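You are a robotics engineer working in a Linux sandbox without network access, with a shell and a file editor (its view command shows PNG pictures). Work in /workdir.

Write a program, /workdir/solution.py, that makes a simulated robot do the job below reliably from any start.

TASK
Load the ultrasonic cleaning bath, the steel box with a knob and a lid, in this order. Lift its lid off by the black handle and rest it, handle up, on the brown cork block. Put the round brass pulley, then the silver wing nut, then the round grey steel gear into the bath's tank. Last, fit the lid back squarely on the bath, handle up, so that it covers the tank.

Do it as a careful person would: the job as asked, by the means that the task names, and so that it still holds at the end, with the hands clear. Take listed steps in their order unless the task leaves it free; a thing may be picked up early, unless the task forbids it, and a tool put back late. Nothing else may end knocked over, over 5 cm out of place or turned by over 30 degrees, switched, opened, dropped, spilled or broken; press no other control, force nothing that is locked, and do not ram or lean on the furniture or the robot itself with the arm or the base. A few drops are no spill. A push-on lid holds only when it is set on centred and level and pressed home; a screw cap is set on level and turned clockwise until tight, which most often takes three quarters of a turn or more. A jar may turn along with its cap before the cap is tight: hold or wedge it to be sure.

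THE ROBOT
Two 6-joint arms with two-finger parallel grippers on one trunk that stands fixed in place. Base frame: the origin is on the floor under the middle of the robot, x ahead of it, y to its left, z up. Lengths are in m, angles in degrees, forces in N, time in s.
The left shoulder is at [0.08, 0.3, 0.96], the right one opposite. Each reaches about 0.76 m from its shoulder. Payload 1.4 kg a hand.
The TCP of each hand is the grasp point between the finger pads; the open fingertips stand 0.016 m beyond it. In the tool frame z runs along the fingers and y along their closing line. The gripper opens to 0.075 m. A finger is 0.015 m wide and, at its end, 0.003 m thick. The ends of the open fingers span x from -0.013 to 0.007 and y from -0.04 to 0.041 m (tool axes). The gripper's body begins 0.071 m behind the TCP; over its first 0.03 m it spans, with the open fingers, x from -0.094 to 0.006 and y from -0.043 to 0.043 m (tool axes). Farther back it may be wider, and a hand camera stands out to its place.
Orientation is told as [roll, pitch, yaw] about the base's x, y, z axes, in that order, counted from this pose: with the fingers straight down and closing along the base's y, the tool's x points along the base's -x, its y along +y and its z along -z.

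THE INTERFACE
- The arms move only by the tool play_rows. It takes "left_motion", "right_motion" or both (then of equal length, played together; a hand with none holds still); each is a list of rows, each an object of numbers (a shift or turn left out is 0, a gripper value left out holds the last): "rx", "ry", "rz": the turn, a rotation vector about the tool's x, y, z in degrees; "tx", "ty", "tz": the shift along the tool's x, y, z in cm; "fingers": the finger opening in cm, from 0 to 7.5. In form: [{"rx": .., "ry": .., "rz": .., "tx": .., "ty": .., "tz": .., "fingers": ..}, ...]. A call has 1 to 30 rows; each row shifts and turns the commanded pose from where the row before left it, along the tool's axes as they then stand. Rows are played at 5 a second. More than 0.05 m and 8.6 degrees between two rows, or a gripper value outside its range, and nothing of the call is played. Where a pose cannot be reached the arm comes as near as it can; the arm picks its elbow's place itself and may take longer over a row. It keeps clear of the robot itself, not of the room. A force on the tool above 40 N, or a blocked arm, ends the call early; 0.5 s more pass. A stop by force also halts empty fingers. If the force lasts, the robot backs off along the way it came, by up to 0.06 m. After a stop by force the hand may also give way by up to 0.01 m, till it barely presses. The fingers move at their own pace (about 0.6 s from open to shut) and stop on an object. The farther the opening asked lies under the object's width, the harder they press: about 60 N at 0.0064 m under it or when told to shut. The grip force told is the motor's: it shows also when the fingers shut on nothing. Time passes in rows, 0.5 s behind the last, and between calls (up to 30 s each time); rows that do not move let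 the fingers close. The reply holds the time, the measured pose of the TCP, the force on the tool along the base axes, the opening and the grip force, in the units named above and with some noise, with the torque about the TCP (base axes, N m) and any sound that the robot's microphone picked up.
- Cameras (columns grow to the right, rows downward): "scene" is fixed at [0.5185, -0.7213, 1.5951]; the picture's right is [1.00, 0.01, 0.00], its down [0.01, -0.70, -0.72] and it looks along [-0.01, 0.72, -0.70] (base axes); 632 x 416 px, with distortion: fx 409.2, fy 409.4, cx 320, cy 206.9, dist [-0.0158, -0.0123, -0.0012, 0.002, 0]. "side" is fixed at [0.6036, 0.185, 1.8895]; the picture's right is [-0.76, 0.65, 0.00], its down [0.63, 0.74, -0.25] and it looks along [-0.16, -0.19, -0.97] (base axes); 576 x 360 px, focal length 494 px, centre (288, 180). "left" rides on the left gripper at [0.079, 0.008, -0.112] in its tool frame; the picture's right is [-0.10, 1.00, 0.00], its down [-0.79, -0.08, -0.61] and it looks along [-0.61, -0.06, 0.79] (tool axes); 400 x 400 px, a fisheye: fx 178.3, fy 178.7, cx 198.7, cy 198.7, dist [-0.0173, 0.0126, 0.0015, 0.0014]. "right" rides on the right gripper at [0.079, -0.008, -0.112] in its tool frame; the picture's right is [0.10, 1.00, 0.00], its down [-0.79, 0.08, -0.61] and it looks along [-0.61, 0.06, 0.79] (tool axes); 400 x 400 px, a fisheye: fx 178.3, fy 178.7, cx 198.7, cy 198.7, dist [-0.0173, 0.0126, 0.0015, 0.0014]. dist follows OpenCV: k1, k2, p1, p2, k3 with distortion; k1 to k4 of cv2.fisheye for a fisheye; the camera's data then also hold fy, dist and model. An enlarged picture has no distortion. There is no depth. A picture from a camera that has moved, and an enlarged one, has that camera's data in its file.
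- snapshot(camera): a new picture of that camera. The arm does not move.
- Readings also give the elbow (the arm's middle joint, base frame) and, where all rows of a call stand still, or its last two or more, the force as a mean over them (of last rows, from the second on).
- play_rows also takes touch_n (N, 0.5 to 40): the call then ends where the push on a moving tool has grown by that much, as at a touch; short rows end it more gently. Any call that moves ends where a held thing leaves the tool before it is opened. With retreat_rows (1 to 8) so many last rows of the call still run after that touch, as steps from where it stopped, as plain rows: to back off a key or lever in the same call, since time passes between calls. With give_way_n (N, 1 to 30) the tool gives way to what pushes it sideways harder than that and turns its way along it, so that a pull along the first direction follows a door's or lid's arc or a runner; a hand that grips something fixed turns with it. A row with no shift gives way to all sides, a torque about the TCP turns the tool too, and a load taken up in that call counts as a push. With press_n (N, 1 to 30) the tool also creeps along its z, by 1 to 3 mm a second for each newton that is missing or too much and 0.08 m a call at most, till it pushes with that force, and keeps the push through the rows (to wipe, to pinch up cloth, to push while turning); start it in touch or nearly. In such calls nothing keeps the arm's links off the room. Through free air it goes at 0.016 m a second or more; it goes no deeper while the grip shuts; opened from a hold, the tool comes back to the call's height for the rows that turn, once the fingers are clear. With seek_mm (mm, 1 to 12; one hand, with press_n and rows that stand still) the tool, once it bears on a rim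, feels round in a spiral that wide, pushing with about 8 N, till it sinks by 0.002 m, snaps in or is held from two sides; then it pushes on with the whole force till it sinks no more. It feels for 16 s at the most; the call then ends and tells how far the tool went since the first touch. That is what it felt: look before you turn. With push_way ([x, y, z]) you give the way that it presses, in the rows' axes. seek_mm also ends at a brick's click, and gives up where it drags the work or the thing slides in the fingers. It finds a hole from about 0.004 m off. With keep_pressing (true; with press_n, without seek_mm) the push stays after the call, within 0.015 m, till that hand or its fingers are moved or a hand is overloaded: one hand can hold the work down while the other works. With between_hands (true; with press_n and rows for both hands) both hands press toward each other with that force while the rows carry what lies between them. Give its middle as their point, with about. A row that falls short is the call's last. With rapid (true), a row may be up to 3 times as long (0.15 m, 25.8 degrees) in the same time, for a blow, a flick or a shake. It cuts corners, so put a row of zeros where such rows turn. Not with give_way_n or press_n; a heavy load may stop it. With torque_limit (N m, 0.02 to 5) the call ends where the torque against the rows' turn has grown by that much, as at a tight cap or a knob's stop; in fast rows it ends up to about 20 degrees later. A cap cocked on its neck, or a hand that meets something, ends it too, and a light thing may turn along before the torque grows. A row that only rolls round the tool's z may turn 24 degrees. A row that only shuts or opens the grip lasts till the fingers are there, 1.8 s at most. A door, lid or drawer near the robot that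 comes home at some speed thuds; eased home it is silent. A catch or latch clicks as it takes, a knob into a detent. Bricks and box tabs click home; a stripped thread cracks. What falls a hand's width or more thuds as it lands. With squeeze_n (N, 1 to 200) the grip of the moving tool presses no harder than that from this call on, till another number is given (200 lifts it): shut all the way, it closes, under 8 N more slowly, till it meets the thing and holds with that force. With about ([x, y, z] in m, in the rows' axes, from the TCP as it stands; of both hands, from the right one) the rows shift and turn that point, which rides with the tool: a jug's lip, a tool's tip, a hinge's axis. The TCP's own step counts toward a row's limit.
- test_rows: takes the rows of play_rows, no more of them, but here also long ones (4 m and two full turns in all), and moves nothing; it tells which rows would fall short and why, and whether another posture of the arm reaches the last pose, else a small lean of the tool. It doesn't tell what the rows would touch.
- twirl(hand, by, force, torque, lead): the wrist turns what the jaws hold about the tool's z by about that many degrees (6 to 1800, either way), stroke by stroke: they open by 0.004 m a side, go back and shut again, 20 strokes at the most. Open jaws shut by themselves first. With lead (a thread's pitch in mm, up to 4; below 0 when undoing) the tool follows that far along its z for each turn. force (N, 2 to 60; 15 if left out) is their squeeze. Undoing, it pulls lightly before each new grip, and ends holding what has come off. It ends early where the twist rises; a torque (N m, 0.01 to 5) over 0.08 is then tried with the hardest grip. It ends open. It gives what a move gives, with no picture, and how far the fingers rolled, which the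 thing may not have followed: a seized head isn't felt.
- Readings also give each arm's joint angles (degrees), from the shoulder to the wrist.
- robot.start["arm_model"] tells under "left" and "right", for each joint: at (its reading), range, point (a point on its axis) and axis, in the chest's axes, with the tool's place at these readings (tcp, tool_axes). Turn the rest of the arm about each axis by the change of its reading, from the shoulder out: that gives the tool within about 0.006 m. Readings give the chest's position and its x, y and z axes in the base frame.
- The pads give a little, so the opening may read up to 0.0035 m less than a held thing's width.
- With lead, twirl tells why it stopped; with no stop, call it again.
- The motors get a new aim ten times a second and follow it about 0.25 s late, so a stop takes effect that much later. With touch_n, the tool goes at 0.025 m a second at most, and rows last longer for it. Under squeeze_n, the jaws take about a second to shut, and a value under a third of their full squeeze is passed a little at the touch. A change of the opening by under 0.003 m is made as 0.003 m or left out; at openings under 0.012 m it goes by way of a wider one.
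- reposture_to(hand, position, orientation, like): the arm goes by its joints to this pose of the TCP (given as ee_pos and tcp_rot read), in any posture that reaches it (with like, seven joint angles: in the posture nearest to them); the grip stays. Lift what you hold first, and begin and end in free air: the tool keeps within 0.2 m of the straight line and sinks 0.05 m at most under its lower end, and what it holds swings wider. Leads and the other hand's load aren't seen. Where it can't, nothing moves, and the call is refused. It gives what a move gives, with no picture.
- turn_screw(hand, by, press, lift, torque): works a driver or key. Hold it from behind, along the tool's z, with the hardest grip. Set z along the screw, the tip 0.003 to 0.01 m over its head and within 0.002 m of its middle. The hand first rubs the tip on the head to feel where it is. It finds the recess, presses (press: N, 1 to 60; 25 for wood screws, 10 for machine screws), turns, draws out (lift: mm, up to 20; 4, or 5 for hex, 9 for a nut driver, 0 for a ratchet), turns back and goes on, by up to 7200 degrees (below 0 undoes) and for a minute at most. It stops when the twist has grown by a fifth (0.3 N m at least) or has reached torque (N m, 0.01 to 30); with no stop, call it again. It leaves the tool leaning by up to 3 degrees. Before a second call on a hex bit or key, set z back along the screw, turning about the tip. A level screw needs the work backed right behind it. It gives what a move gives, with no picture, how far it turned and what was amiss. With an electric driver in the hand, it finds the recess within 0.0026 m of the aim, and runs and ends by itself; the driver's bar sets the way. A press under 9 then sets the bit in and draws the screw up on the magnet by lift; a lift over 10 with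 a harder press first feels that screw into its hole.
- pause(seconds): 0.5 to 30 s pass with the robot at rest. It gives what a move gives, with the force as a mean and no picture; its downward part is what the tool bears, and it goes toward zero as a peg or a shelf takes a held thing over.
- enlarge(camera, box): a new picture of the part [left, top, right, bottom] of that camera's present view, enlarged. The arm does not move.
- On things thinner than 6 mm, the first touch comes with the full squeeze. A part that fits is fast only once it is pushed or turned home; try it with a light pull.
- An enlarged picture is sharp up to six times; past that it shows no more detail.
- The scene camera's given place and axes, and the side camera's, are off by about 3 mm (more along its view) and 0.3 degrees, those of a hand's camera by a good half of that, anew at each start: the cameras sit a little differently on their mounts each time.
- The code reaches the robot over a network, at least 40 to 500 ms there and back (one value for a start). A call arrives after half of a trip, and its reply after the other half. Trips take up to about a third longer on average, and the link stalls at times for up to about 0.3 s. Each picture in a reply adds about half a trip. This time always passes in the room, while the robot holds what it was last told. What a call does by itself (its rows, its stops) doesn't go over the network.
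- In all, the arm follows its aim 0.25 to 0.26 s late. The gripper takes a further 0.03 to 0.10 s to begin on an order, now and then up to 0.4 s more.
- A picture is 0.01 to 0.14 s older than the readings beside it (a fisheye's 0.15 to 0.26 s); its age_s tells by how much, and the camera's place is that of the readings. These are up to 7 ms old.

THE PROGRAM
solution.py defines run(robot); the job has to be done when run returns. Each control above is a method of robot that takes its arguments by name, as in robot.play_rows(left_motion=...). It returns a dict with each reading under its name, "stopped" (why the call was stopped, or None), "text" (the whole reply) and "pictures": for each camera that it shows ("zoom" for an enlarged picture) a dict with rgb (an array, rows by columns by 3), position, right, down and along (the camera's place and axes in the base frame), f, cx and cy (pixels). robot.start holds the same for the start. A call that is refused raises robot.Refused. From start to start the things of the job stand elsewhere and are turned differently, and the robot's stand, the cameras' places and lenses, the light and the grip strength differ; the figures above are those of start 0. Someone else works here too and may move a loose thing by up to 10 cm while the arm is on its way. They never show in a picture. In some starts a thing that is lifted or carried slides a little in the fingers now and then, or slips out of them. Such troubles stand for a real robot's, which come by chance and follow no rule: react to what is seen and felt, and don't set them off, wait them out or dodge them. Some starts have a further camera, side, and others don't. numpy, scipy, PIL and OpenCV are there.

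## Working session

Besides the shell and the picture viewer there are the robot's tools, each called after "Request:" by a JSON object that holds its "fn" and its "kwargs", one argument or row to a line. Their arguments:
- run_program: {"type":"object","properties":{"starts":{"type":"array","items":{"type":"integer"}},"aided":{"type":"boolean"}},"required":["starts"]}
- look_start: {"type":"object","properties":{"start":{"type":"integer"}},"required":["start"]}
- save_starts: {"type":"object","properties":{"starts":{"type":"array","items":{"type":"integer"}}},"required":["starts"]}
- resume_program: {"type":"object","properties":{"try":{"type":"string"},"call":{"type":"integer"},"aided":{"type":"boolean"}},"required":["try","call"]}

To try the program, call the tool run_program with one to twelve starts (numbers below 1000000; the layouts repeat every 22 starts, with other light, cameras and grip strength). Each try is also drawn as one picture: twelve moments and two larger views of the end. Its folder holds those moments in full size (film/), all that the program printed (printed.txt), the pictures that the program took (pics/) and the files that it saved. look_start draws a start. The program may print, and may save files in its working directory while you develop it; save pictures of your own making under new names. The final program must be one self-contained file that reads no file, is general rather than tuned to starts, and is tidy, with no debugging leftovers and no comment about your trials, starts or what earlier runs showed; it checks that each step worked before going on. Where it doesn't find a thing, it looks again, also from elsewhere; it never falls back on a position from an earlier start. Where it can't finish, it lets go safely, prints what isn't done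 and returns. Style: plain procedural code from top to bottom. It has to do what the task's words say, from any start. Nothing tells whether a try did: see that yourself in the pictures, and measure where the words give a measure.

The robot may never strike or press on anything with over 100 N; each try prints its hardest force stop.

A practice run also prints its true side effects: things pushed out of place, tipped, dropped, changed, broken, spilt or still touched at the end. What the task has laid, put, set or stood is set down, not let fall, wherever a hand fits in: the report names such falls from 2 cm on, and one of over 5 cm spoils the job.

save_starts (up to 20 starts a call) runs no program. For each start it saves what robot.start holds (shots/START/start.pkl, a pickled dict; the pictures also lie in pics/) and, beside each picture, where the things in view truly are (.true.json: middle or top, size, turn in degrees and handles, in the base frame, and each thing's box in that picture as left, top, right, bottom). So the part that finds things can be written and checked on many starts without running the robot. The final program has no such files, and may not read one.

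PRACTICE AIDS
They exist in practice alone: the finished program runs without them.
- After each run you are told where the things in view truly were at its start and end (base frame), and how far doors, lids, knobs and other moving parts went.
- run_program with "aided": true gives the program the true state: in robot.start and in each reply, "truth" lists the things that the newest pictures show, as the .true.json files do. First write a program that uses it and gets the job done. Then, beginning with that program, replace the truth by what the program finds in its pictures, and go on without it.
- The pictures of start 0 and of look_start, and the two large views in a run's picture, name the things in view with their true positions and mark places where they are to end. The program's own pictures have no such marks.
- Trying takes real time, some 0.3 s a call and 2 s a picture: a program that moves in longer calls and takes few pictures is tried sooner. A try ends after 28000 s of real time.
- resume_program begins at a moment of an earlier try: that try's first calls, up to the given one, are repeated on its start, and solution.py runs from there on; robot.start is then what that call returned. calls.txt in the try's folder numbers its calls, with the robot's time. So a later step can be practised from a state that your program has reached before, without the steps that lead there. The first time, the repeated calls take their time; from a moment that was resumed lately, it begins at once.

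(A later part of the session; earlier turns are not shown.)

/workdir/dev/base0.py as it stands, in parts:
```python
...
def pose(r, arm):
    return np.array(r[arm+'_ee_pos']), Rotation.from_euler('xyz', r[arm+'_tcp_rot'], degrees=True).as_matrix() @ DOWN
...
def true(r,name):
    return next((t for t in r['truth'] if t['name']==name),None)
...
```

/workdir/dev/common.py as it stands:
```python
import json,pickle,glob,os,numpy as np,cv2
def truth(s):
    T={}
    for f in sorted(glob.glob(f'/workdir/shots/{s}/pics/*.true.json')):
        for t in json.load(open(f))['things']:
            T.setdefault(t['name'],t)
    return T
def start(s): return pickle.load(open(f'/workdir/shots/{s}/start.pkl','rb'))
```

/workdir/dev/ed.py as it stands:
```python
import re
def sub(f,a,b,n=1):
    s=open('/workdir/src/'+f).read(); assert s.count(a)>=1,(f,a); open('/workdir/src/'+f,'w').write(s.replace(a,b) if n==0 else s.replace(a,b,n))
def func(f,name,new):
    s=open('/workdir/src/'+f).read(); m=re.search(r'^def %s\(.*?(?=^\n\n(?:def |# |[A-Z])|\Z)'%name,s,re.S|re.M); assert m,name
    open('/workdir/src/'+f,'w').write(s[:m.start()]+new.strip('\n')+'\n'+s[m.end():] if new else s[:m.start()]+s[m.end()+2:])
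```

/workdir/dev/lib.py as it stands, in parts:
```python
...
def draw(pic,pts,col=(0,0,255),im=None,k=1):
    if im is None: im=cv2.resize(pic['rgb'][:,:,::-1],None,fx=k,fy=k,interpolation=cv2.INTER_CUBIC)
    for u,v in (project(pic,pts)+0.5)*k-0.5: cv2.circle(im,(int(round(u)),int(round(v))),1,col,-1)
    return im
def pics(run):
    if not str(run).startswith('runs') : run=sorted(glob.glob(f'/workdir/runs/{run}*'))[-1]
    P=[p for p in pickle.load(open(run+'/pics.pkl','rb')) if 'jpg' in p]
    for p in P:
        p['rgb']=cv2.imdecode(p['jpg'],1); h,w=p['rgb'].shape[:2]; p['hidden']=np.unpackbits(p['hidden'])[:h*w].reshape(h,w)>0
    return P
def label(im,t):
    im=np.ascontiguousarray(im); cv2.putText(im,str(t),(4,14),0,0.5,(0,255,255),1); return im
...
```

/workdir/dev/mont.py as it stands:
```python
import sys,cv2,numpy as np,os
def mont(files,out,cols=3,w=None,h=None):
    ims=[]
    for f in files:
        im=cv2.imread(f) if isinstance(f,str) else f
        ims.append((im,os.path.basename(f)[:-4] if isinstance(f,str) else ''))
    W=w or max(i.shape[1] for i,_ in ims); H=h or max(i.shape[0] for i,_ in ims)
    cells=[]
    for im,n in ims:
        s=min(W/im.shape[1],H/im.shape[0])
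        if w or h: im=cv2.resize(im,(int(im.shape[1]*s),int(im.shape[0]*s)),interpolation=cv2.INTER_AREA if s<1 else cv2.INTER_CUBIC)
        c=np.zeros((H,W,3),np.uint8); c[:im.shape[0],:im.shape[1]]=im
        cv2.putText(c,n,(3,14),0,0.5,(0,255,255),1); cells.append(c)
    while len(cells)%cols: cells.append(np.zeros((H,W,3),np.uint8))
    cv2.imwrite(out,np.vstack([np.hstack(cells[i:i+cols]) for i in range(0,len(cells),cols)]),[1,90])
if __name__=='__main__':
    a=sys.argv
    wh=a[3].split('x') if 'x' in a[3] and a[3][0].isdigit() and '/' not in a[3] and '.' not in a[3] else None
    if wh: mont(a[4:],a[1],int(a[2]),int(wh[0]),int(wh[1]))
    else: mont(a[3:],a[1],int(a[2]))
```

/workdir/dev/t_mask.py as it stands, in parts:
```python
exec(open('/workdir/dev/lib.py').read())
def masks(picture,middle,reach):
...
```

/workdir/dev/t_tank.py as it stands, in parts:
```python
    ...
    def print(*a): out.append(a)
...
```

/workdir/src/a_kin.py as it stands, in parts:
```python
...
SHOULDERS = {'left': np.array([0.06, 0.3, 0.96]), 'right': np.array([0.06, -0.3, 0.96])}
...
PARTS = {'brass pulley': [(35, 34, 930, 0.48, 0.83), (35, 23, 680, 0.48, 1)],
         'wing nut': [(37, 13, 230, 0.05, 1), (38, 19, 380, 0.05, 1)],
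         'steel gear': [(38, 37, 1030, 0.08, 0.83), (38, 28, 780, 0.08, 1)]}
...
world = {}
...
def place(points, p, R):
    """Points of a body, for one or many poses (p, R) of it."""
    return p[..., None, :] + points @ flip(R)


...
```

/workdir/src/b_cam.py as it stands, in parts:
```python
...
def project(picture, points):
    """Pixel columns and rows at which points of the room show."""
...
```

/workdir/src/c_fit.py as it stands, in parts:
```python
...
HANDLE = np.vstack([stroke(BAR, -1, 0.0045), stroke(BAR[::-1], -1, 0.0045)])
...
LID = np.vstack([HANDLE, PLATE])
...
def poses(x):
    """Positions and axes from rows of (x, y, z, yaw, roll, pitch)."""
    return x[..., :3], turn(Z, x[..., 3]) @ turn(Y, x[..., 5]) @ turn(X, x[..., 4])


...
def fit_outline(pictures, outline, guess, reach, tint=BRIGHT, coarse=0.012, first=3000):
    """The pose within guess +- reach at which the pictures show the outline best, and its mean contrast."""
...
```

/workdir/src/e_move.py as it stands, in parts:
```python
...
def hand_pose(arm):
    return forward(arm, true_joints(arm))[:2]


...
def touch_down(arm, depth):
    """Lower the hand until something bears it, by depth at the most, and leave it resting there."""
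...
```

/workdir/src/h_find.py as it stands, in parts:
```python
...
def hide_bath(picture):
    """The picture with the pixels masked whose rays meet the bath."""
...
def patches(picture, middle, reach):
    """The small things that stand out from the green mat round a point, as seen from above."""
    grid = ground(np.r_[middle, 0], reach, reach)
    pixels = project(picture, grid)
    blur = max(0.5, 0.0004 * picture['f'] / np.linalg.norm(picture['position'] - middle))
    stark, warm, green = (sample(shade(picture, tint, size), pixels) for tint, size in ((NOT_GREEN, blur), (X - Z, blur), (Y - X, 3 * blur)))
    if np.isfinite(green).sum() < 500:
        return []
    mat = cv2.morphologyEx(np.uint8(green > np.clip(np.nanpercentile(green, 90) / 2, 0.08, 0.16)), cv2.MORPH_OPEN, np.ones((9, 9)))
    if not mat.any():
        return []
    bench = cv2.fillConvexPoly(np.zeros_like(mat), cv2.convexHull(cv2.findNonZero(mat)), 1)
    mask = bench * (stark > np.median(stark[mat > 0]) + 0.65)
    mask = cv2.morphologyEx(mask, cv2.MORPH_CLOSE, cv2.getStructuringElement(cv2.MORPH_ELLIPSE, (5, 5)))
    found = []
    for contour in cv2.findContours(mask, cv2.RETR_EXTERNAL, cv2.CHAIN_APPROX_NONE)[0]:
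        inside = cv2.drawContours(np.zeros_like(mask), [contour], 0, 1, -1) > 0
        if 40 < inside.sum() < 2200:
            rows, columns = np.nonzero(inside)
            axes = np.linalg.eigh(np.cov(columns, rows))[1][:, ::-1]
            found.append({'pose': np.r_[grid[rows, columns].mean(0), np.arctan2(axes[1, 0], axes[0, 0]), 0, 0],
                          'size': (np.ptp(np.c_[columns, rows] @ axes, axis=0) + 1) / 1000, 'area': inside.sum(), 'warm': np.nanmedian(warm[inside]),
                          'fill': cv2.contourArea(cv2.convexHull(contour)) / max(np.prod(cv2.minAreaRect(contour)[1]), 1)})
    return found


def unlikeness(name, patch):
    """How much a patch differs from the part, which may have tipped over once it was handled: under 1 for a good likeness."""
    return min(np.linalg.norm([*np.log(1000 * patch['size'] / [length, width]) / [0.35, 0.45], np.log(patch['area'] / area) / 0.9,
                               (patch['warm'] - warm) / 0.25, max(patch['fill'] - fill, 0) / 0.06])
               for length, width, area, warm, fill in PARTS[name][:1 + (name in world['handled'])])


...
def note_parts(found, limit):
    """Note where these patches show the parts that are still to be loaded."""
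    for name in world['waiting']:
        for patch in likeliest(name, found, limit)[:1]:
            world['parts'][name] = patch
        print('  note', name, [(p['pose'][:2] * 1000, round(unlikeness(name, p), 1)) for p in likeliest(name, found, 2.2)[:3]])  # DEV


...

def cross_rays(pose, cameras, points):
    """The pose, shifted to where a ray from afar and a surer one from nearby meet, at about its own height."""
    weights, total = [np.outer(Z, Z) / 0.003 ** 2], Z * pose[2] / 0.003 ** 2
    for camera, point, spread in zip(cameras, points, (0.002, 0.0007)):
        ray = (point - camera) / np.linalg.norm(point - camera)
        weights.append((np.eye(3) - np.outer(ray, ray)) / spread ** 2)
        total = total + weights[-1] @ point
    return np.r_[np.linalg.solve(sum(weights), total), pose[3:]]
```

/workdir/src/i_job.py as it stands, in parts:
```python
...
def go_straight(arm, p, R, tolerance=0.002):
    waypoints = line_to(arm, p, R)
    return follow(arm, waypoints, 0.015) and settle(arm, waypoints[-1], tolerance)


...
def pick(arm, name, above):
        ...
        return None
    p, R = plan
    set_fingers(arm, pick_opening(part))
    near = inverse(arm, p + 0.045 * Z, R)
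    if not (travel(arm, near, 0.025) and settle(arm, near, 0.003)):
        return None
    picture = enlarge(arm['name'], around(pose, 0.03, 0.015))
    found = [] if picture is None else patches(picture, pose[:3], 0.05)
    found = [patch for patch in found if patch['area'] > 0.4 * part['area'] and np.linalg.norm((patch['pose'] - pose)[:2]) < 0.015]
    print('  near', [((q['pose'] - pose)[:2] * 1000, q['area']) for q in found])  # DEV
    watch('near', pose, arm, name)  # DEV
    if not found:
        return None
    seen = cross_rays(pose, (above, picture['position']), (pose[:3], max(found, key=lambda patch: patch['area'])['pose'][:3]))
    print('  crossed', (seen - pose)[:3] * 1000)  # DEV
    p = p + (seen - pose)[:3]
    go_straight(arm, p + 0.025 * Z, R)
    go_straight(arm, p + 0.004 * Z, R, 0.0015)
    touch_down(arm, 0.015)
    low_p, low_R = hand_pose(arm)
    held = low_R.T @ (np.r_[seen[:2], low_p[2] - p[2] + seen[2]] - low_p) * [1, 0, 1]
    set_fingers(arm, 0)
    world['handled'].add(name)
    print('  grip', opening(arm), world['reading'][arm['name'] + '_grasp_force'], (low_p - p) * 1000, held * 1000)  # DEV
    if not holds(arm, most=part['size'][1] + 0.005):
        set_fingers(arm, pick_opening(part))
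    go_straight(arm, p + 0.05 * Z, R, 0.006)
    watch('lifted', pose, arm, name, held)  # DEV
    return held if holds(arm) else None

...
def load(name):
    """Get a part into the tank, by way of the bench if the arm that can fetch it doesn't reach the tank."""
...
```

```bash
cd /workdir; cat src/e_move.py src/d_room.py
```

```text
# ---------------------------------------------------------------- moving

def read_pose(arm):
    reading, name = world['reading'], arm['name']
    return np.array(reading[name + '_ee_pos']), Rotation.from_euler('xyz', reading[name + '_tcp_rot'], degrees=True).as_matrix() @ DOWN


def read_joints(arm):
    return inverse(dict(arm, base=SHOULDERS[arm['name']]), *read_pose(arm))


def true_joints(arm):
    q = read_joints(arm)
    return q + joint_error(arm, q, arm['error'])


def hand_pose(arm):
    return forward(arm, true_joints(arm))[:2]


def opening(arm):
    return world['reading'][arm['name'] + '_gripper_width']


def holds(arm, least=0.0012, most=0.045):
    return least < opening(arm) < most and world['reading'][arm['name'] + '_grasp_force'] > 5


def take_aim(arm, aim):
    """Give the arm a known aim again, since a stop leaves it unknown."""
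    p, R, _ = forward(dict(arm, base=SHOULDERS[arm['name']]), aim)
    try:
        world['reading'] = world['robot'].reposture_to(hand=arm['name'], position=p.tolist(), like=np.insert(np.degrees(aim), 2, 0).tolist(),
                                                       orientation=Rotation.from_matrix(R @ DOWN).as_euler('xyz', degrees=True).tolist())
        arm['aim'] = aim
    except world['robot'].Refused as refusal:
        print('STOP aim', refusal)  # DEV
        arm['aim'], arm['heading'] = read_joints(arm), np.zeros(6)


def play(arm, rows, aim):
    """Play rows that leave the arm with this aim. False if they are stopped or refused."""
    lead = np.clip(arm['aim'] - read_joints(arm), -0.02, 0.02)
    for k in range(0, len(rows), 30):
        try:
            world['reading'] = world['robot'].play_rows(**{arm['name'] + '_motion': rows[k:k + 30]})
            stopped = world['reading']['stopped']
        except world['robot'].Refused as refusal:
            stopped = str(refusal)
        if stopped:
            print('STOP', stopped, np.degrees(read_joints(arm)), opening(arm))  # DEV
            take_aim(arm, read_joints(arm) + lead)
            return False
    arm['aim'] = aim
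    return True


def aim_along(arm, aims, pace):
    """Lead the arm's aim through these joint settings, by about pace metres a row."""
    q = between(np.array([arm['aim'], *aims]), 40)
    p, R, _ = forward(arm, np.vstack([arm['aim'], q]))
    turns = Rotation.from_matrix(flip(R[:-1]) @ R[1:]).magnitude()
    effort = np.r_[0, np.cumsum(np.maximum(np.linalg.norm(np.diff(p, axis=0), axis=1), 0.33 * turns) + 1e-9)]
    time = np.linspace(0, 1, int(1.6 * effort[-1] / pace) + 4)
    marks = effort[-1] * (time - 0.6 * np.sin(2 * np.pi * time) / (2 * np.pi))
    p, R, _ = forward(arm, np.array([np.interp(marks, effort, angles) for angles in np.vstack([arm['aim'], q]).T]).T)
    shifts = np.einsum('nji,nj->ni', R[:-1], np.diff(p, axis=0)) * 100
    turns = Rotation.from_matrix(flip(R[:-1]) @ R[1:]).as_rotvec(degrees=True)
    return play(arm, [dict(zip(('tx', 'ty', 'tz', 'rx', 'ry', 'rz'), row)) for row in np.c_[shifts, turns].tolist()] + [{'tx': 0.0}], aims[-1])


def follow(arm, waypoints, pace=0.046):
    """Move through true joint settings, aiming ahead of each joint by what its friction and the load take."""
    here = read_joints(arm)
    lead, aims = np.clip(arm['aim'] - here, -0.07, 0.07), []
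    for waypoint in waypoints:
        goal = waypoint - joint_error(arm, waypoint - arm['error'][:6], arm['error'])
        heading = np.where(np.abs(goal - here) > 0.002, np.sign(goal - here), arm['heading'])
        lead = lead + FRICTION * (heading - arm['heading'])
        aims += [here + 0.1 * (goal - here) + lead, goal + lead]
        here, arm['heading'] = goal, heading
    return aim_along(arm, aims, pace)


def miss(arm, goal):
    """How far the hand is from a goal: at the fingertips or, where that is more, at the gripper's body."""
    p, R, _ = forward(arm, np.array([true_joints(arm), goal]))
    points = place(np.array([[0, 0, 0.01], [-0.044, 0.03, -0.06], [-0.044, -0.03, -0.06]]), p, R)
    return np.linalg.norm(points[0] - points[1], axis=1).max()


def settle(arm, goal, tolerance=0.002, pace=0.012, tries=7):
    """Go to a goal nearby and correct until the readings show the hand there."""
    for _ in range(tries):
        if miss(arm, goal) < tolerance or not follow(arm, [goal], pace):
            break
    return miss(arm, goal) < tolerance + 0.003


def relax(arm):
    """Aim at where the arm stands, so that it neither pushes nor lifts."""
    arm['heading'] = np.zeros(6)
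    aim_along(arm, [read_joints(arm)], 0.006)


def touch_down(arm, depth):
    """Lower the hand until something bears it, by depth at the most, and leave it resting there."""
    p, R, _ = forward(arm, read_joints(arm))
    borne = False
    for drop in np.arange(0.015, depth + 0.015, 0.005):
        aim_along(arm, [inverse(arm, p - drop * Z, R)], 0.006)
        borne = forward(arm, read_joints(arm))[0][2] - (p[2] - drop) > 0.0135
        if borne:
            break
    print('  touch', borne, round(drop, 3), (forward(arm, read_joints(arm))[0] - p) * 1000, world['reading'][arm['name'] + '_contact_force'])  # DEV
    relax(arm)
    return borne


def set_fingers(arm, width):
    play(arm, [{'fingers': 100 * min(width, 0.075)}], arm['aim'])


def travel(arm, goal, margin=0.03, load=np.zeros((0, 4)), pace=0.046):
    """Go to a goal by a clear way."""
    margin += 0 if arm['calibrated'] else 0.025
    path = route(arm, true_joints(arm), goal, np.vstack([hand_balls(opening(arm)), load]), obstacles(BENCH + 0.025), margin)
    return path is not None and follow(arm, path, pace)


def park(arm):
    return np.abs(true_joints(arm) - PARKED).max() < 0.2 or travel(arm, PARKED)


# ---------------------------------------------------------------- keeping clear

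def finger(opening, side):
    """Points along the edges of one finger, in the tool's axes."""
    outer = [(0.008, 0.027, -0.05), (0.004, 0.003, 0.016), (-0.012, 0.003, 0.016), (-0.05, 0.017, -0.028), (-0.09, 0.027, -0.046)]
    inner = [(-0.012, 0, 0.016), (-0.05, 0, -0.028), (-0.094, 0, -0.046)]
    return (np.vstack([chain(outer, 0.012), chain(inner, 0.014)]) + Y * opening / 2) * [1, side, 1]


def hand_balls(opening):
    """The hand as rows of (x, y, z, radius) in the tool's axes: fingers, rail, motor and camera."""
    edges = np.vstack([finger(opening, 1), finger(opening, -1)]
                      + [rectangle(0.052, half, z, 0.014) - 0.044 * X for half, z in ((max(0.047, opening / 2 + 0.025), -0.057), (0.045, -0.08))])
    return np.vstack([np.c_[edges, np.zeros(len(edges))], chain([(-0.044, 0, -0.1, 0.031), (-0.044, 0, -0.17, 0.032)], 0.02),
                      chain([(-0.01, 0, -0.117, 0.008), (0.08, 0, -0.117, 0.012)], 0.02), (0.086, 0, -0.118, 0.025), (-0.082, 0, -0.088, 0.018)])


def gaps(points, boxes):
    """Distance from each point to the nearest box (middle, yaw, half size); negative within one."""
    points, nearest = points.astype(np.float32), np.inf
    x, y, z = (np.ascontiguousarray(points[..., k]) for k in range(3))
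    for middle, yaw, half in boxes:
        (mx, my, mz), (hx, hy, hz), cos, sin = map(float, middle), map(float, half), float(np.cos(yaw)), float(np.sin(yaw))
        a, b, c = np.abs((x - mx) * cos + (y - my) * sin) - hx, np.abs((y - my) * cos - (x - mx) * sin) - hy, np.abs(z - mz) - hz
        outside = np.sqrt(np.maximum(a, 0) ** 2 + np.maximum(b, 0) ** 2 + np.maximum(c, 0) ** 2)
        nearest = np.minimum(nearest, outside + np.minimum(np.maximum(np.maximum(a, b), c), 0))
    return nearest


def arm_balls(arm, q, balls):
    """Middles and radii of the balls that make up an arm and its hand."""
    p, R, links = forward(arm, q)
    share = np.linspace(0, 1, 6)[:, None]
    along = [links[..., k:k + 1, :] * (1 - share) + links[..., k + 1:k + 2, :] * share for k in (0, 1)]
    return np.concatenate([place(balls[:, :3], p, R), along[0][..., 3:5, :], along[1], links[..., 3:, :]], -2), np.r_[balls[:, 3], [0.055] * 8, 0.047]


def clearance(arm, q, balls, boxes):
    """The least gap between the arm and the boxes; negative also where a joint is out of range."""
    slack = np.minimum(q - LOWEST, HIGHEST - q).min(-1)
    result, free = np.array(0.2 * slack - 0.1), slack > -0.02
    if free.any():
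        points, radii = arm_balls(arm, q[free], balls)
        result[free] = np.clip((gaps(points, boxes) - radii).min(-1), -0.1, 0.012 + 0.5 * slack[free])
    return result


def box_on(pose, half, bottom, top, shift=(0, 0, 0)):
    middle = pose[:3] + turn(Z, pose[3]) @ shift
    return np.r_[middle[:2], (bottom + top) / 2], pose[3], np.r_[half, (top - bottom) / 2]


def obstacles(floor, without=()):
    """The robot's trunk, the bench up to the height floor, its crowded back and ends, and the things found so far."""
    bath = world['bath']
    behind = np.r_[bath[:3], 0]
    boxes = [((0, 0, 0.5), 0, (0.125, 0.45, 0.42)), ((0, 0, 1.3), 0, (0.07, 0.1, 0.4)), ((1.2, 0, floor - 0.5), 0, (1, 2, 0.5)),
             box_on(behind, (0.3, 0.22), BENCH, 1.4, (0.49, 0, 0)), box_on(behind, (0.3, 2), BENCH, 1.1, (0.6, 0, 0)),
             box_on(behind, (0.3, 0.3), BENCH, 1.0, (0.2, 0.98, 0)), box_on(behind, (0.3, 0.3), BENCH, 0.93, (0.35, -0.88, 0)),
             box_on(bath, (0.135, 0.094), BENCH, BENCH + 0.04), box_on(bath, (0.055, 0.108), BENCH, BENCH + 0.05)]
    if 'bath' not in without:
        boxes.append(box_on(bath, (0.135, 0.088), BENCH, BATH_TOP))
    if 'lid' in world and 'lid' not in without:
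        lid = world['lid']
        boxes += [box_on(lid, (0.131, 0.084), lid[2] - 0.01, lid[2]), box_on(lid, (0.04, 0.005), lid[2], lid[2] + 0.028)]
    return boxes + [box_on(part['pose'], part['size'] / 2, BENCH, BENCH + PART_HEIGHT) for name, part in world['parts'].items() if name not in without]


def between(waypoints, count):
    """count joint settings on each straight run from one waypoint to the next; the waypoints are the last axis but one."""
    share = np.linspace(0, 1, count + 1)[1:, None]
    runs = waypoints[..., :-1, None, :] * (1 - share) + waypoints[..., 1:, None, :] * share
    return runs.reshape(waypoints.shape[:-2] + (-1, 6))


def route(arm, start, goal, balls, boxes, margin):
    """Waypoints from start to goal that keep the margin to each box, or the ends' own gaps near them. None if there are none."""
    def room(q):
        points, radii = arm_balls(arm, q, balls)
        return np.stack([(gaps(points, [box]) - radii).min(-1) for box in boxes], -1)

    def free(q):
        needed = [gap - 0.002 + 0.03 * np.abs(q - end).max(-1)[:, None] for end, gap in zip((start, goal), at_ends)]
        return (room(q) >= np.minimum(margin, np.minimum(*needed))).all(-1)

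    def clear(a, b):
        q = np.linspace(a, b, int(np.abs(b - a).max() / 0.03) + 2)
        return free(q[::6]).all() and free(q).all()

    at_ends = room(np.array([start, goal]))
    if at_ends[1].min() < 0:
        return None
    if clear(start, goal):
        return [goal]
    share = RNG.uniform(0, 1, (900, 1))
    vias = np.clip(start * (1 - share) + goal * share + RNG.normal(size=(900, 6)) * RNG.uniform(0.05, 0.7, (900, 1)), LOWEST, HIGHEST)
    vias = vias[free(vias)]
    firsts, lasts = [], []
    for via in vias[np.argsort(np.linalg.norm(vias - start, axis=1) + np.linalg.norm(vias - goal, axis=1))]:
        if clear(start, via):
            firsts.append(via)
        if clear(via, goal):
            lasts.append(via)
        if firsts and lasts and firsts[-1] is lasts[-1]:
            return [via, goal]
    return next(([a, b, goal] for a, b in itertools.product(firsts[:25], lasts[:25]) if clear(a, b)), None)
```

```bash
cd /workdir; cat runs/01[4-6]*/dev.txt | sed 's/array//g; s/  */ /g; s/\[ /[/g' | grep ' close ' | grep -v '\[\]$' | sed 's/^\[[0-9 ]*\] *close//; s/788\. *, //' | sort | awk '{print}' | tr -d '()[]' | cut -c1-80 | column -c 200; python3 - <<'E'
import sys; sys.path.insert(0,'/workdir/dev')
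from common import *
import numpy as np, glob, json
rows=[]
for s in range(60):
    T={}
    for f in glob.glob(f'/workdir/shots/{s}/pics/*.true.json'):
        d=json.load(open(f)); d=d if isinstance(d,list) else d.get('things',d)
        for t in d: T[t['name']]=t
    for n in ('brass pulley','wing nut','steel gear'):
        if n in T:
            c=np.array(T[n]['centre']); b=np.array(T['bath lid']['centre'])
            rows.append((s,n,min(np.hypot(c[0]-0.06,c[1]-y) for y in(0.3,-0.3)),*(c-b)[:2],*c[:2]))
R=np.array([r[2:] for r in rows]); print(len(R),R.min(0),R.max(0))
E
```

```text
180 [ 0.35300142 -0.119      -0.443       0.271      -0.494     ] [ 0.64015311  0.121      -0.071       0.7         0.139     ]bash: column: command not found
```

```bash
cd /workdir; cat runs/01[4-6]*/dev.txt | sed 's/array//g; s/  */ /g; s/\[ /[/g' | grep ' close ' | grep -v '\[\]$' | sed 's/^\[[0-9 ]*\] *close//; s/788\. *, //' | tr -d '()[],' | awk '{print $2,$6,$7,$8,$9,$10,$11}' | sort | paste - - - - 
```

```text
gear 39. 38. 1051 0.04 0.79 0.2	gear 39. 38. 990 0.13 0.79 0.2	gear 39. 39. 1041 0.13 0.79 0.2	gear 39. 39. 1047 0.03 0.79 0.2
gear 39. 39. 1058 0.1 0.79 0.2	gear 39. 39. 1065 0.25 0.79 0.7	gear 39. 39. 1072 0.11 0.79 0.2	gear 39. 40. 1106 0.07 0.79 0.2
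gear 40. 37. 1020 0.08 0.81 0.1	gear 40. 38. 1025 0.12 0.79 0.2	gear 40. 39. 1073 0.1 0.8 0.2	gear 40. 39. 1078 0.03 0.79 0.3
gear 40. 40. 1097 0.13 0.79 0.3	gear 41. 40. 1140 0.14 0.79 0.4	gear 56. 47. 1349 0.02 0.86 1.4	gear 60. 48. 1439 0.01 0.84 1.5
gear 87. 45. 1891 0.06 0.52 2.5	gear 89. 47. 2083 0.49 0.52 3.1	nut 23. 6. 70 0.01 0.81 2.5	nut 26. 14. 167 -0.08 0.65 1.1
nut 27. 13. 189 0.04 0.71 0.9	nut 29. 14. 176 0.01 0.62 0.8	nut 31. 14. 186 0.05 0.64 0.6	nut 36. 14. 204 -0.07 0.62 0.5
nut 38. 13. 196 0.03 0.62 0.2	nut 38. 14. 193 0.07 0.61 0.3	nut 39. 13. 178 0.04 0.6 0.3	nut 39. 13. 188 0.07 0.6 0.3
nut 39. 13. 189 0.07 0.6 0.3	nut 39. 13. 191 0.07 0.64 0.3	nut 39. 13. 192 0.07 0.65 0.3	nut 39. 14. 192 0.16 0.6 0.5
nut 39. 14. 196 -0.01 0.62 0.3	nut 39. 14. 199 0.03 0.61 0.2	nut 39. 14. 203 -0.03 0.64 0.4	nut 39. 14. 204 0.07 0.62 0.2
nut 39. 27. 758 0.1 0.82 1.1	nut 40. 13. 208 0.01 0.61 0.3	nut 40. 14. 201 0.01 0.6 0.3	nut 40. 14. 207 0.03 0.59 0.3
nut 40. 14. 218 0.0 0.63 0.3	nut 40. 14. 219 0.01 0.61 0.3	nut 46. 9. 333 0.11 0.94 1.2	nut 47. 10. 372 0.12 0.94 1.1
nut 47. 8. 325 0.11 0.95 1.2	nut 47. 9. 241 0.02 0.63 1.0	nut 47. 9. 341 0.11 0.92 1.2	nut 47. 9. 368 0.11 0.97 1.2
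nut 47. 9. 369 0.1 0.97 1.2	pulley 36. 35. 942 0.47 0.8 0.1	pulley 36. 36. 949 0.52 0.79 0.2	pulley 36. 36. 960 0.55 0.8 0.3
pulley 36. 36. 965 0.52 0.8 0.2	pulley 36. 36. 968 0.54 0.81 0.3	pulley 36. 36. 996 0.43 0.79 0.3	pulley 37. 36. 1001 0.51 0.8 0.2
pulley 37. 36. 983 0.44 0.8 0.2	pulley 37. 36. 989 0.68 0.79 0.8	pulley 38. 35. 1018 0.57 0.79 0.5	pulley 38. 35. 1019 0.58 0.81 0.5
pulley 38. 36. 983 0.58 0.82 0.5	pulley 39. 36. 1023 0.51 0.81 0.4	pulley 39. 37. 1070 0.61 0.79 0.7	pulley 40. 37. 1083 0.52 0.8 0.5
pulley 41. 36. 1112 0.57 0.83 0.6	pulley 42. 36. 1177 0.59 0.82 0.7	pulley 42. 37. 1156 0.54 0.79 0.7	pulley 46. 36. 1285 0.74 0.81 1.4
pulley 48. 36. 1341 0.76 0.82 1.5			
```

```bash
cd /workdir; cat > dev/t_fill.py <<'E'
exec(open('/workdir/dev/lib.py').read())
world.update(handled=set(),waiting=list(PARTS))
import collections
out=collections.defaultdict(list)
for r in sorted(glob.glob('/workdir/runs/01[4-6]*')):
    for p in pics(r.split('/')[-1]):
        if 'bath' not in p['things'] or p['call']<50: continue
        world['bath']=p['things']['bath']
        n='wing nut'
        t=p['truth'].get(n)
        if not t or t['centre'][2]>0.8: continue
        c=np.r_[t['centre'][:2],0.788]; ray=c-p['position']; d=np.linalg.norm(ray)
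        hand=p['camera'] in('left','right')
        u=project(p,c[None])[0]; h,w=p['hidden'].shape
        if hand and (d>0.35 or -ray[2]/d<0.6) or u.min()<20 or u[0]>w-20 or u[1]>h-20 or p['hidden'][int(u[1]),int(u[0])]: continue
        fish=p.get('model')=='fisheye'
        if hand and not fish: continue
        F=patches(hide_bath(dict(p)),c,0.2); F=[f for f in F if np.linalg.norm(f['pose'][:2]-c[:2])<0.03]
        F=sorted(F,key=lambda f:-f['area'])[:1]
        out[p['camera'] if not hand else 'fish'].append(F and '%s:%.0fx%.0f a%d f%.2f u%.1f'%(r[-2:].lstrip('t'),*F[0]['size']*1000,F[0]['area'],F[0]['fill'],unlikeness(n,F[0])) or r[-2:]+':-')
for k,v in out.items(): print(k,' | '.join(v))
E
python3 dev/t_fill.py
```

```text
scene 0:36x14 a208 f0.62 u0.2 | 11:25x15 a213 f0.72 u1.2 | 11:25x15 a205 f0.69 u1.1 | 11:25x14 a201 f0.71 u1.2 | 6:38x29 a271 f0.60 u1.8 | 9:37x15 a198 f0.62 u0.4 | 11:26x15 a214 f0.70 u1.1 | 11:25x15 a205 f0.69 u1.1 | 13:38x14 a240 f0.64 u0.5 | 13:38x14 a246 f0.64 u0.5 | 14:26x15 a184 f0.70 u1.1 | 14:17x14 a159 f0.77 u2.2 | 2:21x14 a147 f0.70 u1.7 | 2:22x13 a150 f0.68 u1.6 | 5:20x14 a158 f0.68 u1.8 | 5:37x13 a200 f0.60 u0.2 | 7:38x14 a202 f0.64 u0.4 | t1:- | 10:20x13 a157 f0.75 u1.7 | 10:- | 10:20x12 a147 f0.80 u1.9 | 13:38x14 a240 f0.64 u0.5 | 13:38x14 a244 f0.64 u0.5 | 17:32x14 a209 f0.71 u0.7 | 17:32x14 a218 f0.72 u0.6 | 17:33x15 a236 f0.66 u0.6 | 18:- | 8:37x13 a180 f0.65 u0.3 | 8:13x13 a126 f0.78 u3.0
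fish 0:43x15 a256 f0.62 u0.6 | 0:27x14 a193 f0.69 u1.0 | 11:- | 11:40x16 a288 f0.66 u0.6 | 11:40x16 a281 f0.66 u0.6 | 11:40x16 a286 f0.64 u0.6 | 11:41x15 a226 f0.65 u0.4 | 11:15x7 a70 f0.75 u3.3 | 11:- | 11:40x15 a279 f0.67 u0.5 | 11:40x14 a227 f0.63 u0.4 | 11:38x14 a233 f0.63 u0.3 | 6:39x18 a293 f0.66 u0.9 | t6:- | 6:42x16 a229 f0.66 u0.7 | 9:27x16 a218 f0.70 u1.1 | 9:40x18 a259 f0.62 u0.8 | 9:41x16 a288 f0.66 u0.7 | 11:40x15 a280 f0.65 u0.5 | 13:41x15 a274 f0.64 u0.5 | 13:41x15 a276 f0.66 u0.5 | 13:42x16 a274 f0.61 u0.6 | 14:29x15 a202 f0.62 u0.8 | 14:40x15 a248 f0.64 u0.4 | 2:40x15 a264 f0.63 u0.4 | 2:29x15 a208 f0.71 u0.8 | 5:38x15 a315 f0.67 u0.6 | 5:40x15 a288 f0.67 u0.6 | 7:36x18 a286 f0.66 u0.8 | 7:41x16 a331 f0.65 u0.7 | 7:27x17 a247 f0.71 u1.0 | t1:- | 1:36x16 a252 f0.66 u0.6 | 10:42x13 a243 f0.64 u0.3 | 13:43x15 a338 f0.67 u0.8 | 13:44x16 a392 f0.69 u1.0 | 13:- | 13:26x15 a204 f0.69 u1.1 | 17:28x16 a243 f0.71 u0.9 | 17:40x15 a272 f0.66 u0.5 | 18:- | 18:36x16 a252 f0.66 u0.6 | t8:- | 8:42x15 a287 f0.66 u0.5 | 8:39x15 a267 f0.67 u0.4 | 8:38x15 a263 f0.66 u0.4 | 8:41x16 a280 f0.65 u0.6 | 8:41x16 a268 f0.64 u0.5 | 8:40x15 a257 f0.65 u0.4
side 6:26x14 a192 f0.65 u1.1 | 6:41x15 a264 f0.70 u0.6 | 6:37x15 a231 f0.64 u0.4 | 7:27x15 a208 f0.72 u1.0 | t7:- | 1:26x13 a148 f0.68 u1.4 | 1:14x13 a130 f0.79 u3.0 | 1:15x14 a136 f0.84 u2.9 | 18:26x13 a148 f0.68 u1.4 | 18:14x13 a130 f0.79 u3.0 | 18:15x14 a136 f0.84 u2.9
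```

```bash
cd /workdir; grep -h -B6 -A22 'STOP' runs/016_start17/dev.txt | sed 's/array//g; s/  */ /g; s/\[ /[/g' | cut -c1-260 | grep -v 'TRUE tank'; for r in runs/016_start{1,10,17,18}; do echo $r; grep 'TRUE in\|seat\|MOVED' $r/dev.txt | sed 's/  */ /g'; done
```

```text
[231 474] lid [557.7 295.4 813. 96.5] 0.53 [-0.1 0.1 3. -0. 0.2 -0.9] 0.54
[231 474] TRUE found [6.3 8.6 -0. ] yaw 1 tilt 0 z 0.826
[231 474] lid plan left 9.2 [25.9 48.7 2.1] [0. 0.]
[235 482] near lid [-1. 2.3 0. 1.3] 0.17 [-0.7 7.4] 0.23
[240 490] grip 0.0075 [1.6 1.1 0.8]
[241 490] TEXT time_s: 492.0 | left_ee_pos: [0.5652, 0.3131, 0.9056] | left_tcp_rot: [34.5, -45.2, -108.6] | left_contact_force: [0.0, 0.1, -2.2] | left_moment: [0.04, -0.06, 0.0] | left_gripper_width: 0.0 | left_grasp_force: 40.8 | left_joint angles: [-13.6, 
[241 492] STOP stopped in row 8 (left hand): the held thing left the tool; the commanded pose is now the measured one [-13.6 38.6 79.4 46. 37.2 -99.5] 0.0
[242 493] carry 0.0 111.7
[243 493] TRUE carry [6.3 8.6 -182. ] yaw 2 tilt 0 z 0.826
[250 507] seat [15.9 7.5 0. 0.1] 0.15
[252 512] lid [556.4 293.5 813. 97.7] 0.57 [-0.5 0.4 2.2 -0.1 0.3 -0.2] 0.58
[252 512] TRUE found [7.6 10.5 -0. ] yaw 0 tilt 0 z 0.826
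[252 512] lid plan left 9.2 [25.9 48.7 33.4] [-0. 0.]
[256 526] near lid [2. -0.2 0. 1.1] 0.16 [1.1 6.9] 0.21
[261 534] grip 0.0075 [0.4 -0.3 0.5]
[264 541] carry 0.0075 2.6
[265 541] TRUE carry [5.6 10.5 1. ] yaw 0 tilt 0 z 1.009
[267 548] carry 0.0072 1.9
[268 548] TRUE carry [4.1 9.6 -1. ] yaw 1 tilt 0 z 1.007
[270 551] carry 0.0072 1.6
[271 551] TRUE carry [4.1 10.6 -2. ] yaw 1 tilt 0 z 0.986
[274 558] touch True 0.02 [3.5 -1.6 -4.7] [5.4, -1.0, 4.8]
[283 576] seat [3.4 2.5 0. 0.8] 0.48
[283 576] lid plan left 9.2 [26.2 48.7 -9. ] [-0. -0.]
[289 589] near lid [1. -7.4 0. 1. ] 0.26 [0.9 0.4] 0.45
[298 603] grip 0.0072 [-0.6 0.2 0.4]
[309 623] seat [3.7 -0.4 0. 0.9] 0.49
[309 623] Done.
[309 623] cpu 48 drift [([-0.5, -0.6, 0.9, -0.1, 0.4, 0.1]), ([0.2, -0.1, 0.6, -0.5, 0.4, -0. ])]
runs/016_start1
[99 216] MOVED brass pulley [0.551, -0.342, 0.79] [0.549, -0.342, 0.791] -29.0 -29.0
[136 288] TRUE in [4.2 1.3 2. ] yaw -33 tilt 0 z 0.85
[197 399] TRUE in [ 5.3 -6.6 2. ] yaw 89 tilt 0 z 0.85
[251 503] TRUE in [ 7. 1.4 10. ] yaw -2 tilt 37 z 0.858
[288 582] seat [ 3. -5.9 0. 0.5] 0.42
[311 627] seat [-0.7 0.3 0. 0. ] 0.44
runs/016_start10
[93 224] MOVED brass pulley [0.578, -0.484, 0.79] [0.579, -0.482, 0.791] 177.0 177.0
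[121 286] TRUE in [ 5.1 -4.2 2. ] yaw -73 tilt 0 z 0.85
[169 388] TRUE in [ 5.3 -2.6 2. ] yaw -90 tilt 0 z 0.85
[190 429] MOVED steel gear [0.507, -0.39, 0.789] [0.504, -0.386, 0.789] -70.0 -70.0
[221 494] TRUE in [3.4 2.5 1. ] yaw -12 tilt 0 z 0.849
[255 575] seat [ 1.5 -1.3 0. 1.5] 0.44
runs/016_start17
[130 280] TRUE in [-5.2 -3.3 2. ] yaw 87 tilt 0 z 0.85
[151 311] MOVED wing nut [0.548, -0.309, 0.79] [0.55, -0.308, 0.79] -52.0 -51.0
[177 365] TRUE in [-0.5 0.1 2. ] yaw -86 tilt 0 z 0.85
[226 460] TRUE in [-1.5 4.3 1. ] yaw 73 tilt 0 z 0.849
[250 507] seat [15.9 7.5 0. 0.1] 0.15
[283 576] seat [3.4 2.5 0. 0.8] 0.48
[309 623] seat [ 3.7 -0.4 0. 0.9] 0.49
runs/016_start18
[132 300] TRUE in [-5.3 2.2 2. ] yaw 86 tilt 0 z 0.85
[156 341] MOVED wing nut [0.422, -0.147, 0.79] [0.422, -0.144, 0.79] -158.0 -162.0
[185 403] TRUE in [-4. 1.7 2. ] yaw -65 tilt 0 z 0.85
[231 495] TRUE in [-5.3 1. 1. ] yaw -89 tilt 0 z 0.849
[266 572] seat [ 1.8 -1.8 0. 1.3] 0.38
```

```bash
cd /workdir; python3 - <<'E'
exec(open('dev/ed.py').read())
sub('a_kin.py',"'wing nut': [(37, 13, 230, 0.05, 1),","'wing nut': [(37, 13, 230, 0.05, 0.72),")
sub('h_find.py',"""    return found


def unlikeness""","""    return [patch for patch in found if min(np.linalg.norm(patch['pose'][:3] - shoulder) for shoulder in SHOULDERS.values()) < 0.72]


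def unlikeness""")
sub('h_find.py','"""The small things that stand out from the green mat round a point, as seen from above."""','"""The small things within the arms\' reach that stand out from the green mat round a point, as seen from above."""')
sub('h_find.py','''    """Note where these patches show the parts that are still to be loaded."""''','''    """Note where these patches show the parts that are still to be loaded and not yet found."""''')
sub('h_find.py',"""            world['parts'][name] = patch
        print""","""            world['parts'].setdefault(name, patch)
        print""")
sub('i_job.py',"""    found = [patch for patch in found if patch['area'] > 0.4 * part['area'] and np.linalg.norm((patch['pose'] - pose)[:2]) < 0.015]
""","""    found = [patch for patch in found if patch['area'] > 0.4 * part['area'] and off_ray(pose[:3], picture['position'], patch['pose'][:3]) < 0.014]
""")
sub('i_job.py',"""    p = p + (seen - pose)[:3]
    go_straight(arm, p + 0.025 * Z, R)
    go_straight(arm, p + 0.004 * Z, R, 0.0015)
    touch_down(arm, 0.015)
    low_p, low_R = hand_pose(arm)
    held = low_R.T @ (np.r_[seen[:2], low_p[2] - p[2] + seen[2]] - low_p) * [1, 0, 1]
""","""    p = p + (seen - pose)[:3] * [1, 1, 0]
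    go_straight(arm, p + 0.028 * Z, R)
    go_straight(arm, p + 0.007 * Z, R, 0.0015)
    touch_down(arm, 0.02)
    low_p, low_R = hand_pose(arm)
    held = low_R.T @ (np.r_[seen[:2], low_p[2] - p[2] + pose[2]] - low_p) * [1, 0, 1]
""")
sub('h_find.py',"""def cross_rays(""","""def off_ray(point, camera, target):
    \"\"\"How far a point lies from the ray that leads from a camera to a target.\"\"\"
    return np.linalg.norm(np.cross(point - camera, target - camera)) / np.linalg.norm(target - camera)


def cross_rays(""")
E
python3 dev/build.py dev/devtail.py; sed -n '/^LID =/,/^BRIGHT/p;/^def contrast/,$p' src/c_fit.py; sed -n 1,24p src/c_fit.py; python3 - <<'E'
exec(open('/workdir/dev/lib.py').read())
P=pics('016_start17')
ims=[]
for p in P:
    if p['call'] in (235,256,289,30,31,32) and p['camera']=='left':
        im=cv2.resize(p['rgb'][:,:,::-1],None,fx=2,fy=2,interpolation=cv2.INTER_CUBIC)
        draw(p,place(HANDLE[:,:3],*poses(p['things']['lid'])),im=im,k=2)
        ims.append(label(im[100:600,150:650],p['call']))
mont(ims,'/workdir/dev/o.jpg',4,400,400)
E
```

```text
1398 lines
LID = np.vstack([HANDLE, PLATE])
RIM = np.vstack([stroke(rectangle(0.135, 0.088, 0, 0.022)), stroke(rectangle(0.107, 0.06, 0, 0.022), -1)])
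BLOCK = stroke(rectangle(0.055, 0.031, -0.015, 0.008), rise=0.015)
BRIGHT, WARM, NOT_GREEN = np.array([[1.0, 0, 0], [2.5, -1.5, -1], [2, -1, 0]])
def contrast(picture, image, outline, p, R, width):
    """For each pose and each piece of the outline, how clearly the image shows it (-1 to 1; NaN if hidden)."""
    sign, radius, rise = outline[:, 6:].T
    middle = place(outline[:, :3], p, R)
    out = np.cross(outline[:, 3:6] @ flip(R), picture['position'] - middle)
    out /= np.linalg.norm(out, axis=-1, keepdims=True)
    up = R[..., None, :, 2]
    middle = middle + up * (np.sign((out * up).sum(-1)) * rise)[..., None]
    inner = np.where(radius > 0, np.maximum(radius - width, 0), -width)
    inside, outside = (sample(image, project(picture, middle + out * offset[:, None])) for offset in (inner, radius + width))
    step = sign * (inside - outside)
    return step / (np.abs(step) + 0.5)


def fit_outline(pictures, outline, guess, reach, tint=BRIGHT, coarse=0.012, first=3000):
    """The pose within guess +- reach at which the pictures show the outline best, and its mean contrast."""
    guess, images = np.array(guess, float), {}
    pixel = [np.linalg.norm(picture['position'] - guess[:3]) / picture['f'] for picture in pictures]

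    def contrasts(x, progress):
        width = coarse * (0.001 / coarse) ** progress
        if progress not in images:
            images.clear()
            images[progress] = [shade(picture, tint, max(0.6, 0.5 * width / size)) for picture, size in zip(pictures, pixel)]
        return np.concatenate([contrast(picture, image, outline, *poses(x), max(width, size))
                               for picture, image, size in zip(pictures, images[progress], pixel)], -1)

    best, score = optimise(lambda x, progress: np.nan_to_num(contrasts(x, progress)).mean(-1), guess - reach, guess + reach, first, 400, 12)
    return best, score


# ---------------------------------------------------------------- fitting outlines to pictures

def stroke(points, sign=1, radius=0.0, rise=0.0):
    """Pieces of an outline that runs anticlockwise, brighter (sign > 0) or darker within.

    radius makes it the axis of a round bar, rise the middle of a wall that goes so far up and down.
    """
    steps = np.diff(points, axis=0)
    return np.c_[points[:-1] + steps / 2, steps, np.tile([sign, radius, rise], (len(steps), 1))]


def circle(radius, z, count=24):
    angle = np.linspace(0, 2 * np.pi, count + 1)
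    return np.c_[radius * np.cos(angle), radius * np.sin(angle), np.full(count + 1, z)]


BAR = chain([(-0.036, 0, 0.003), (-0.036, 0, 0.015), (-0.028, 0, 0.023), (0.028, 0, 0.023), (0.036, 0, 0.015), (0.036, 0, 0.003)], 0.006)
HANDLE = np.vstack([stroke(BAR, -1, 0.0045), stroke(BAR[::-1], -1, 0.0045)])
PLATE = stroke(rectangle(0.131, 0.084, 0, 0.022))
LID = np.vstack([HANDLE, PLATE])
RIM = np.vstack([stroke(rectangle(0.135, 0.088, 0, 0.022)), stroke(rectangle(0.107, 0.06, 0, 0.022), -1)])
BLOCK = stroke(rectangle(0.055, 0.031, -0.015, 0.008), rise=0.015)
```

View /workdir/dev/o.jpg

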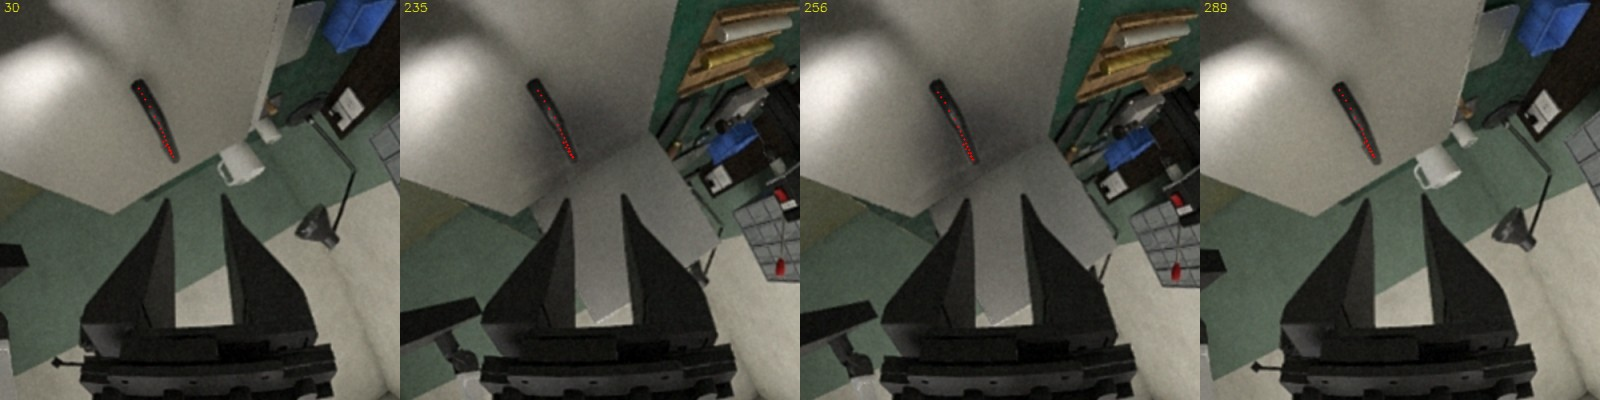

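```bash
cd /workdir; cat > dev/t_nearlid.py <<'E'
exec(open('/workdir/dev/lib.py').read())
import re
rng=np.random.default_rng(1)
for r in sorted(glob.glob('/workdir/runs/01[5-6]*')):
    calls=[int(m) for m in re.findall(r'\[(\d+) \d+\] +near lid',open(r+'/dev.txt').read())]
    for p in pics(r.split('/')[-1]):
        if p['call'] in calls:
            lid=p['things']['lid']
            seen,s=fit_outline([p],LID,lid,[0.015,0.015,0,0.06,0,0],coarse=0.006)
            h,hs=fit_outline([p],HANDLE,seen,[0.008,0.008,0,0,0,0],coarse=0.004)
            w,ws=fit_outline([p],LID,lid,[0.11,0.11,0,0.6,0,0],first=20000)
            out='%s %d local %.2f %.2f wide %.2f %s'%(r[-7:],p['call'],s,hs,ws,((w-lid)[:4]*[1000,1000,1000,57]).round())
            for k in range(2):
                a=rng.uniform(0,6.3); g=lid+np.r_[np.cos(a),np.sin(a),0,0,0,0]*rng.uniform(0.04,0.1)
                seen,s=fit_outline([p],LID,g,[0.015,0.015,0,0.06,0,0],coarse=0.006)
                h,hs=fit_outline([p],HANDLE,seen,[0.008,0.008,0,0,0,0],coarse=0.004)
                w,ws=fit_outline([p],LID,g,[0.11,0.11,0,0.6,0,0],first=20000)
                out+=' | moved: %.2f %.2f wide %.2f err %.0f'%(s,hs,ws,np.linalg.norm((w-lid)[:2])*1000)
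            print(out)
E
time python3 dev/t_nearlid.py
```

```text
start11 30 local 0.29 0.44 wide 0.29 [ 1. -1.  0.  0.] | moved: 0.06 0.10 wide 0.31 err 1 | moved: 0.02 0.01 wide 0.28 err 2
start11 205 local 0.32 0.45 wide 0.32 [3. 3. 0. 0.] | moved: 0.08 0.17 wide 0.33 err 4 | moved: 0.10 0.21 wide 0.34 err 4
start13 29 local 0.24 0.41 wide 0.24 [ 1. -4.  0.  0.] | moved: 0.03 0.00 wide 0.25 err 7 | moved: 0.11 0.19 wide 0.28 err 5
start13 261 local 0.28 0.34 wide 0.28 [-2.  0.  0.  1.] | moved: 0.10 0.16 wide 0.27 err 2 | moved: 0.10 0.16 wide 0.27 err 2
start13 282 local 0.22 0.29 wide 0.22 [-6.  4.  0. -1.] | moved: 0.09 0.14 wide 0.24 err 7 | moved: 0.07 0.10 wide 0.23 err 7
start14 29 local 0.28 0.44 wide 0.28 [-0. -4.  0.  0.] | moved: 0.13 0.24 wide 0.32 err 1 | moved: 0.09 0.07 wide 0.29 err 3
start14 248 local 0.18 0.26 wide 0.19 [-12.  45.   0.   5.] | moved: 0.06 0.07 wide 0.21 err 2 | moved: 0.05 0.09 wide 0.18 err 1
_start2 29 local 0.24 0.43 wide 0.24 [-3. -8.  0. -0.] | moved: 0.01 0.03 wide 0.23 err 8 | moved: 0.05 0.00 wide 0.25 err 9
_start2 226 local 0.30 0.35 wide 0.30 [-0.  1.  0.  1.] | moved: 0.09 0.16 wide 0.30 err 1 | moved: 0.09 0.16 wide 0.30 err 1
_start2 262 local 0.28 0.44 wide 0.28 [-2. -5.  0. -0.] | moved: 0.02 0.06 wide 0.28 err 7 | moved: 0.05 0.00 wide 0.28 err 5
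_start5 29 local 0.31 0.44 wide 0.31 [ 1.  0.  0. -1.] | moved: 0.08 0.19 wide 0.30 err 2 | moved: 0.02 0.01 wide 0.30 err 1
_start5 239 local 0.33 0.45 wide 0.33 [7. 3. 0. 0.] | moved: 0.04 0.02 wide 0.36 err 7 | moved: 0.15 0.23 wide 0.31 err 7
_start5 269 local 0.31 0.40 wide 0.31 [-1.  3.  0. -1.] | moved: 0.06 0.05 wide 0.36 err 3 | moved: 0.08 0.15 wide 0.31 err 3
_start7 30 local 0.33 0.52 wide 0.33 [-0. -5.  0. -0.] | moved: 0.02 0.02 wide 0.32 err 4 | moved: 0.24 0.41 wide 0.32 err 4
_start7 228 local 0.40 0.49 wide 0.40 [-2.  3.  0. -0.] | moved: 0.02 0.01 wide 0.44 err 3 | moved: 0.04 0.07 wide 0.44 err 4
start10 30 local 0.27 0.45 wide 0.27 [ 1. -8.  0.  0.] | moved: 0.21 0.40 wide 0.27 err 2 | moved: 0.04 0.01 wide 0.31 err 3
start10 230 local 0.32 0.41 wide 0.32 [-4.  2.  0.  1.] | moved: 0.02 0.01 wide 0.35 err 4 | moved: 0.06 0.06 wide 0.35 err 5
start13 30 local 0.24 0.41 wide 0.23 [ 1. -8.  0.  0.] | moved: 0.07 0.11 wide 0.29 err 8 | moved: 0.01 0.02 wide 0.23 err 6
start17 30 local 0.27 0.44 wide 0.27 [ 0. -7.  0.  0.] | moved: 0.04 0.02 wide 0.30 err 6 | moved: 0.04 0.01 wide 0.28 err 7
start17 235 local 0.17 0.23 wide 0.17 [-1.  3.  0.  2.] | moved: 0.04 0.14 wide 0.23 err 0 | moved: 0.01 0.01 wide 0.23 err 2
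start17 256 local 0.16 0.21 wide 0.17 [ 2. -2.  0.  2.] | moved: 0.02 0.03 wide 0.19 err 2 | moved: 0.15 0.17 wide 0.20 err 4
start17 289 local 0.26 0.45 wide 0.26 [  1. -10.   0.   1.] | moved: 0.02 0.32 wide 0.29 err 8 | moved: 0.02 0.18 wide 0.30 err 10
start18 32 local 0.30 0.47 wide 0.30 [-2. -8.  0. -1.] | moved: 0.04 0.01 wide 0.30 err 8 | moved: 0.19 0.37 wide 0.33 err 8
start18 239 local 0.22 0.26 wide 0.22 [-3.  7.  0. -0.] | moved: 0.01 0.19 wide 0.22 err 4 | moved: 0.20 0.25 wide 0.22 err 6
_start8 29 local 0.33 0.52 wide 0.33 [ 1. -1.  0.  0.] | moved: 0.02 0.01 wide 0.31 err 2 | moved: 0.08 0.17 wide 0.31 err 3
real	1m14.919s
user	1m2.583s
sys	0m11.245s
```

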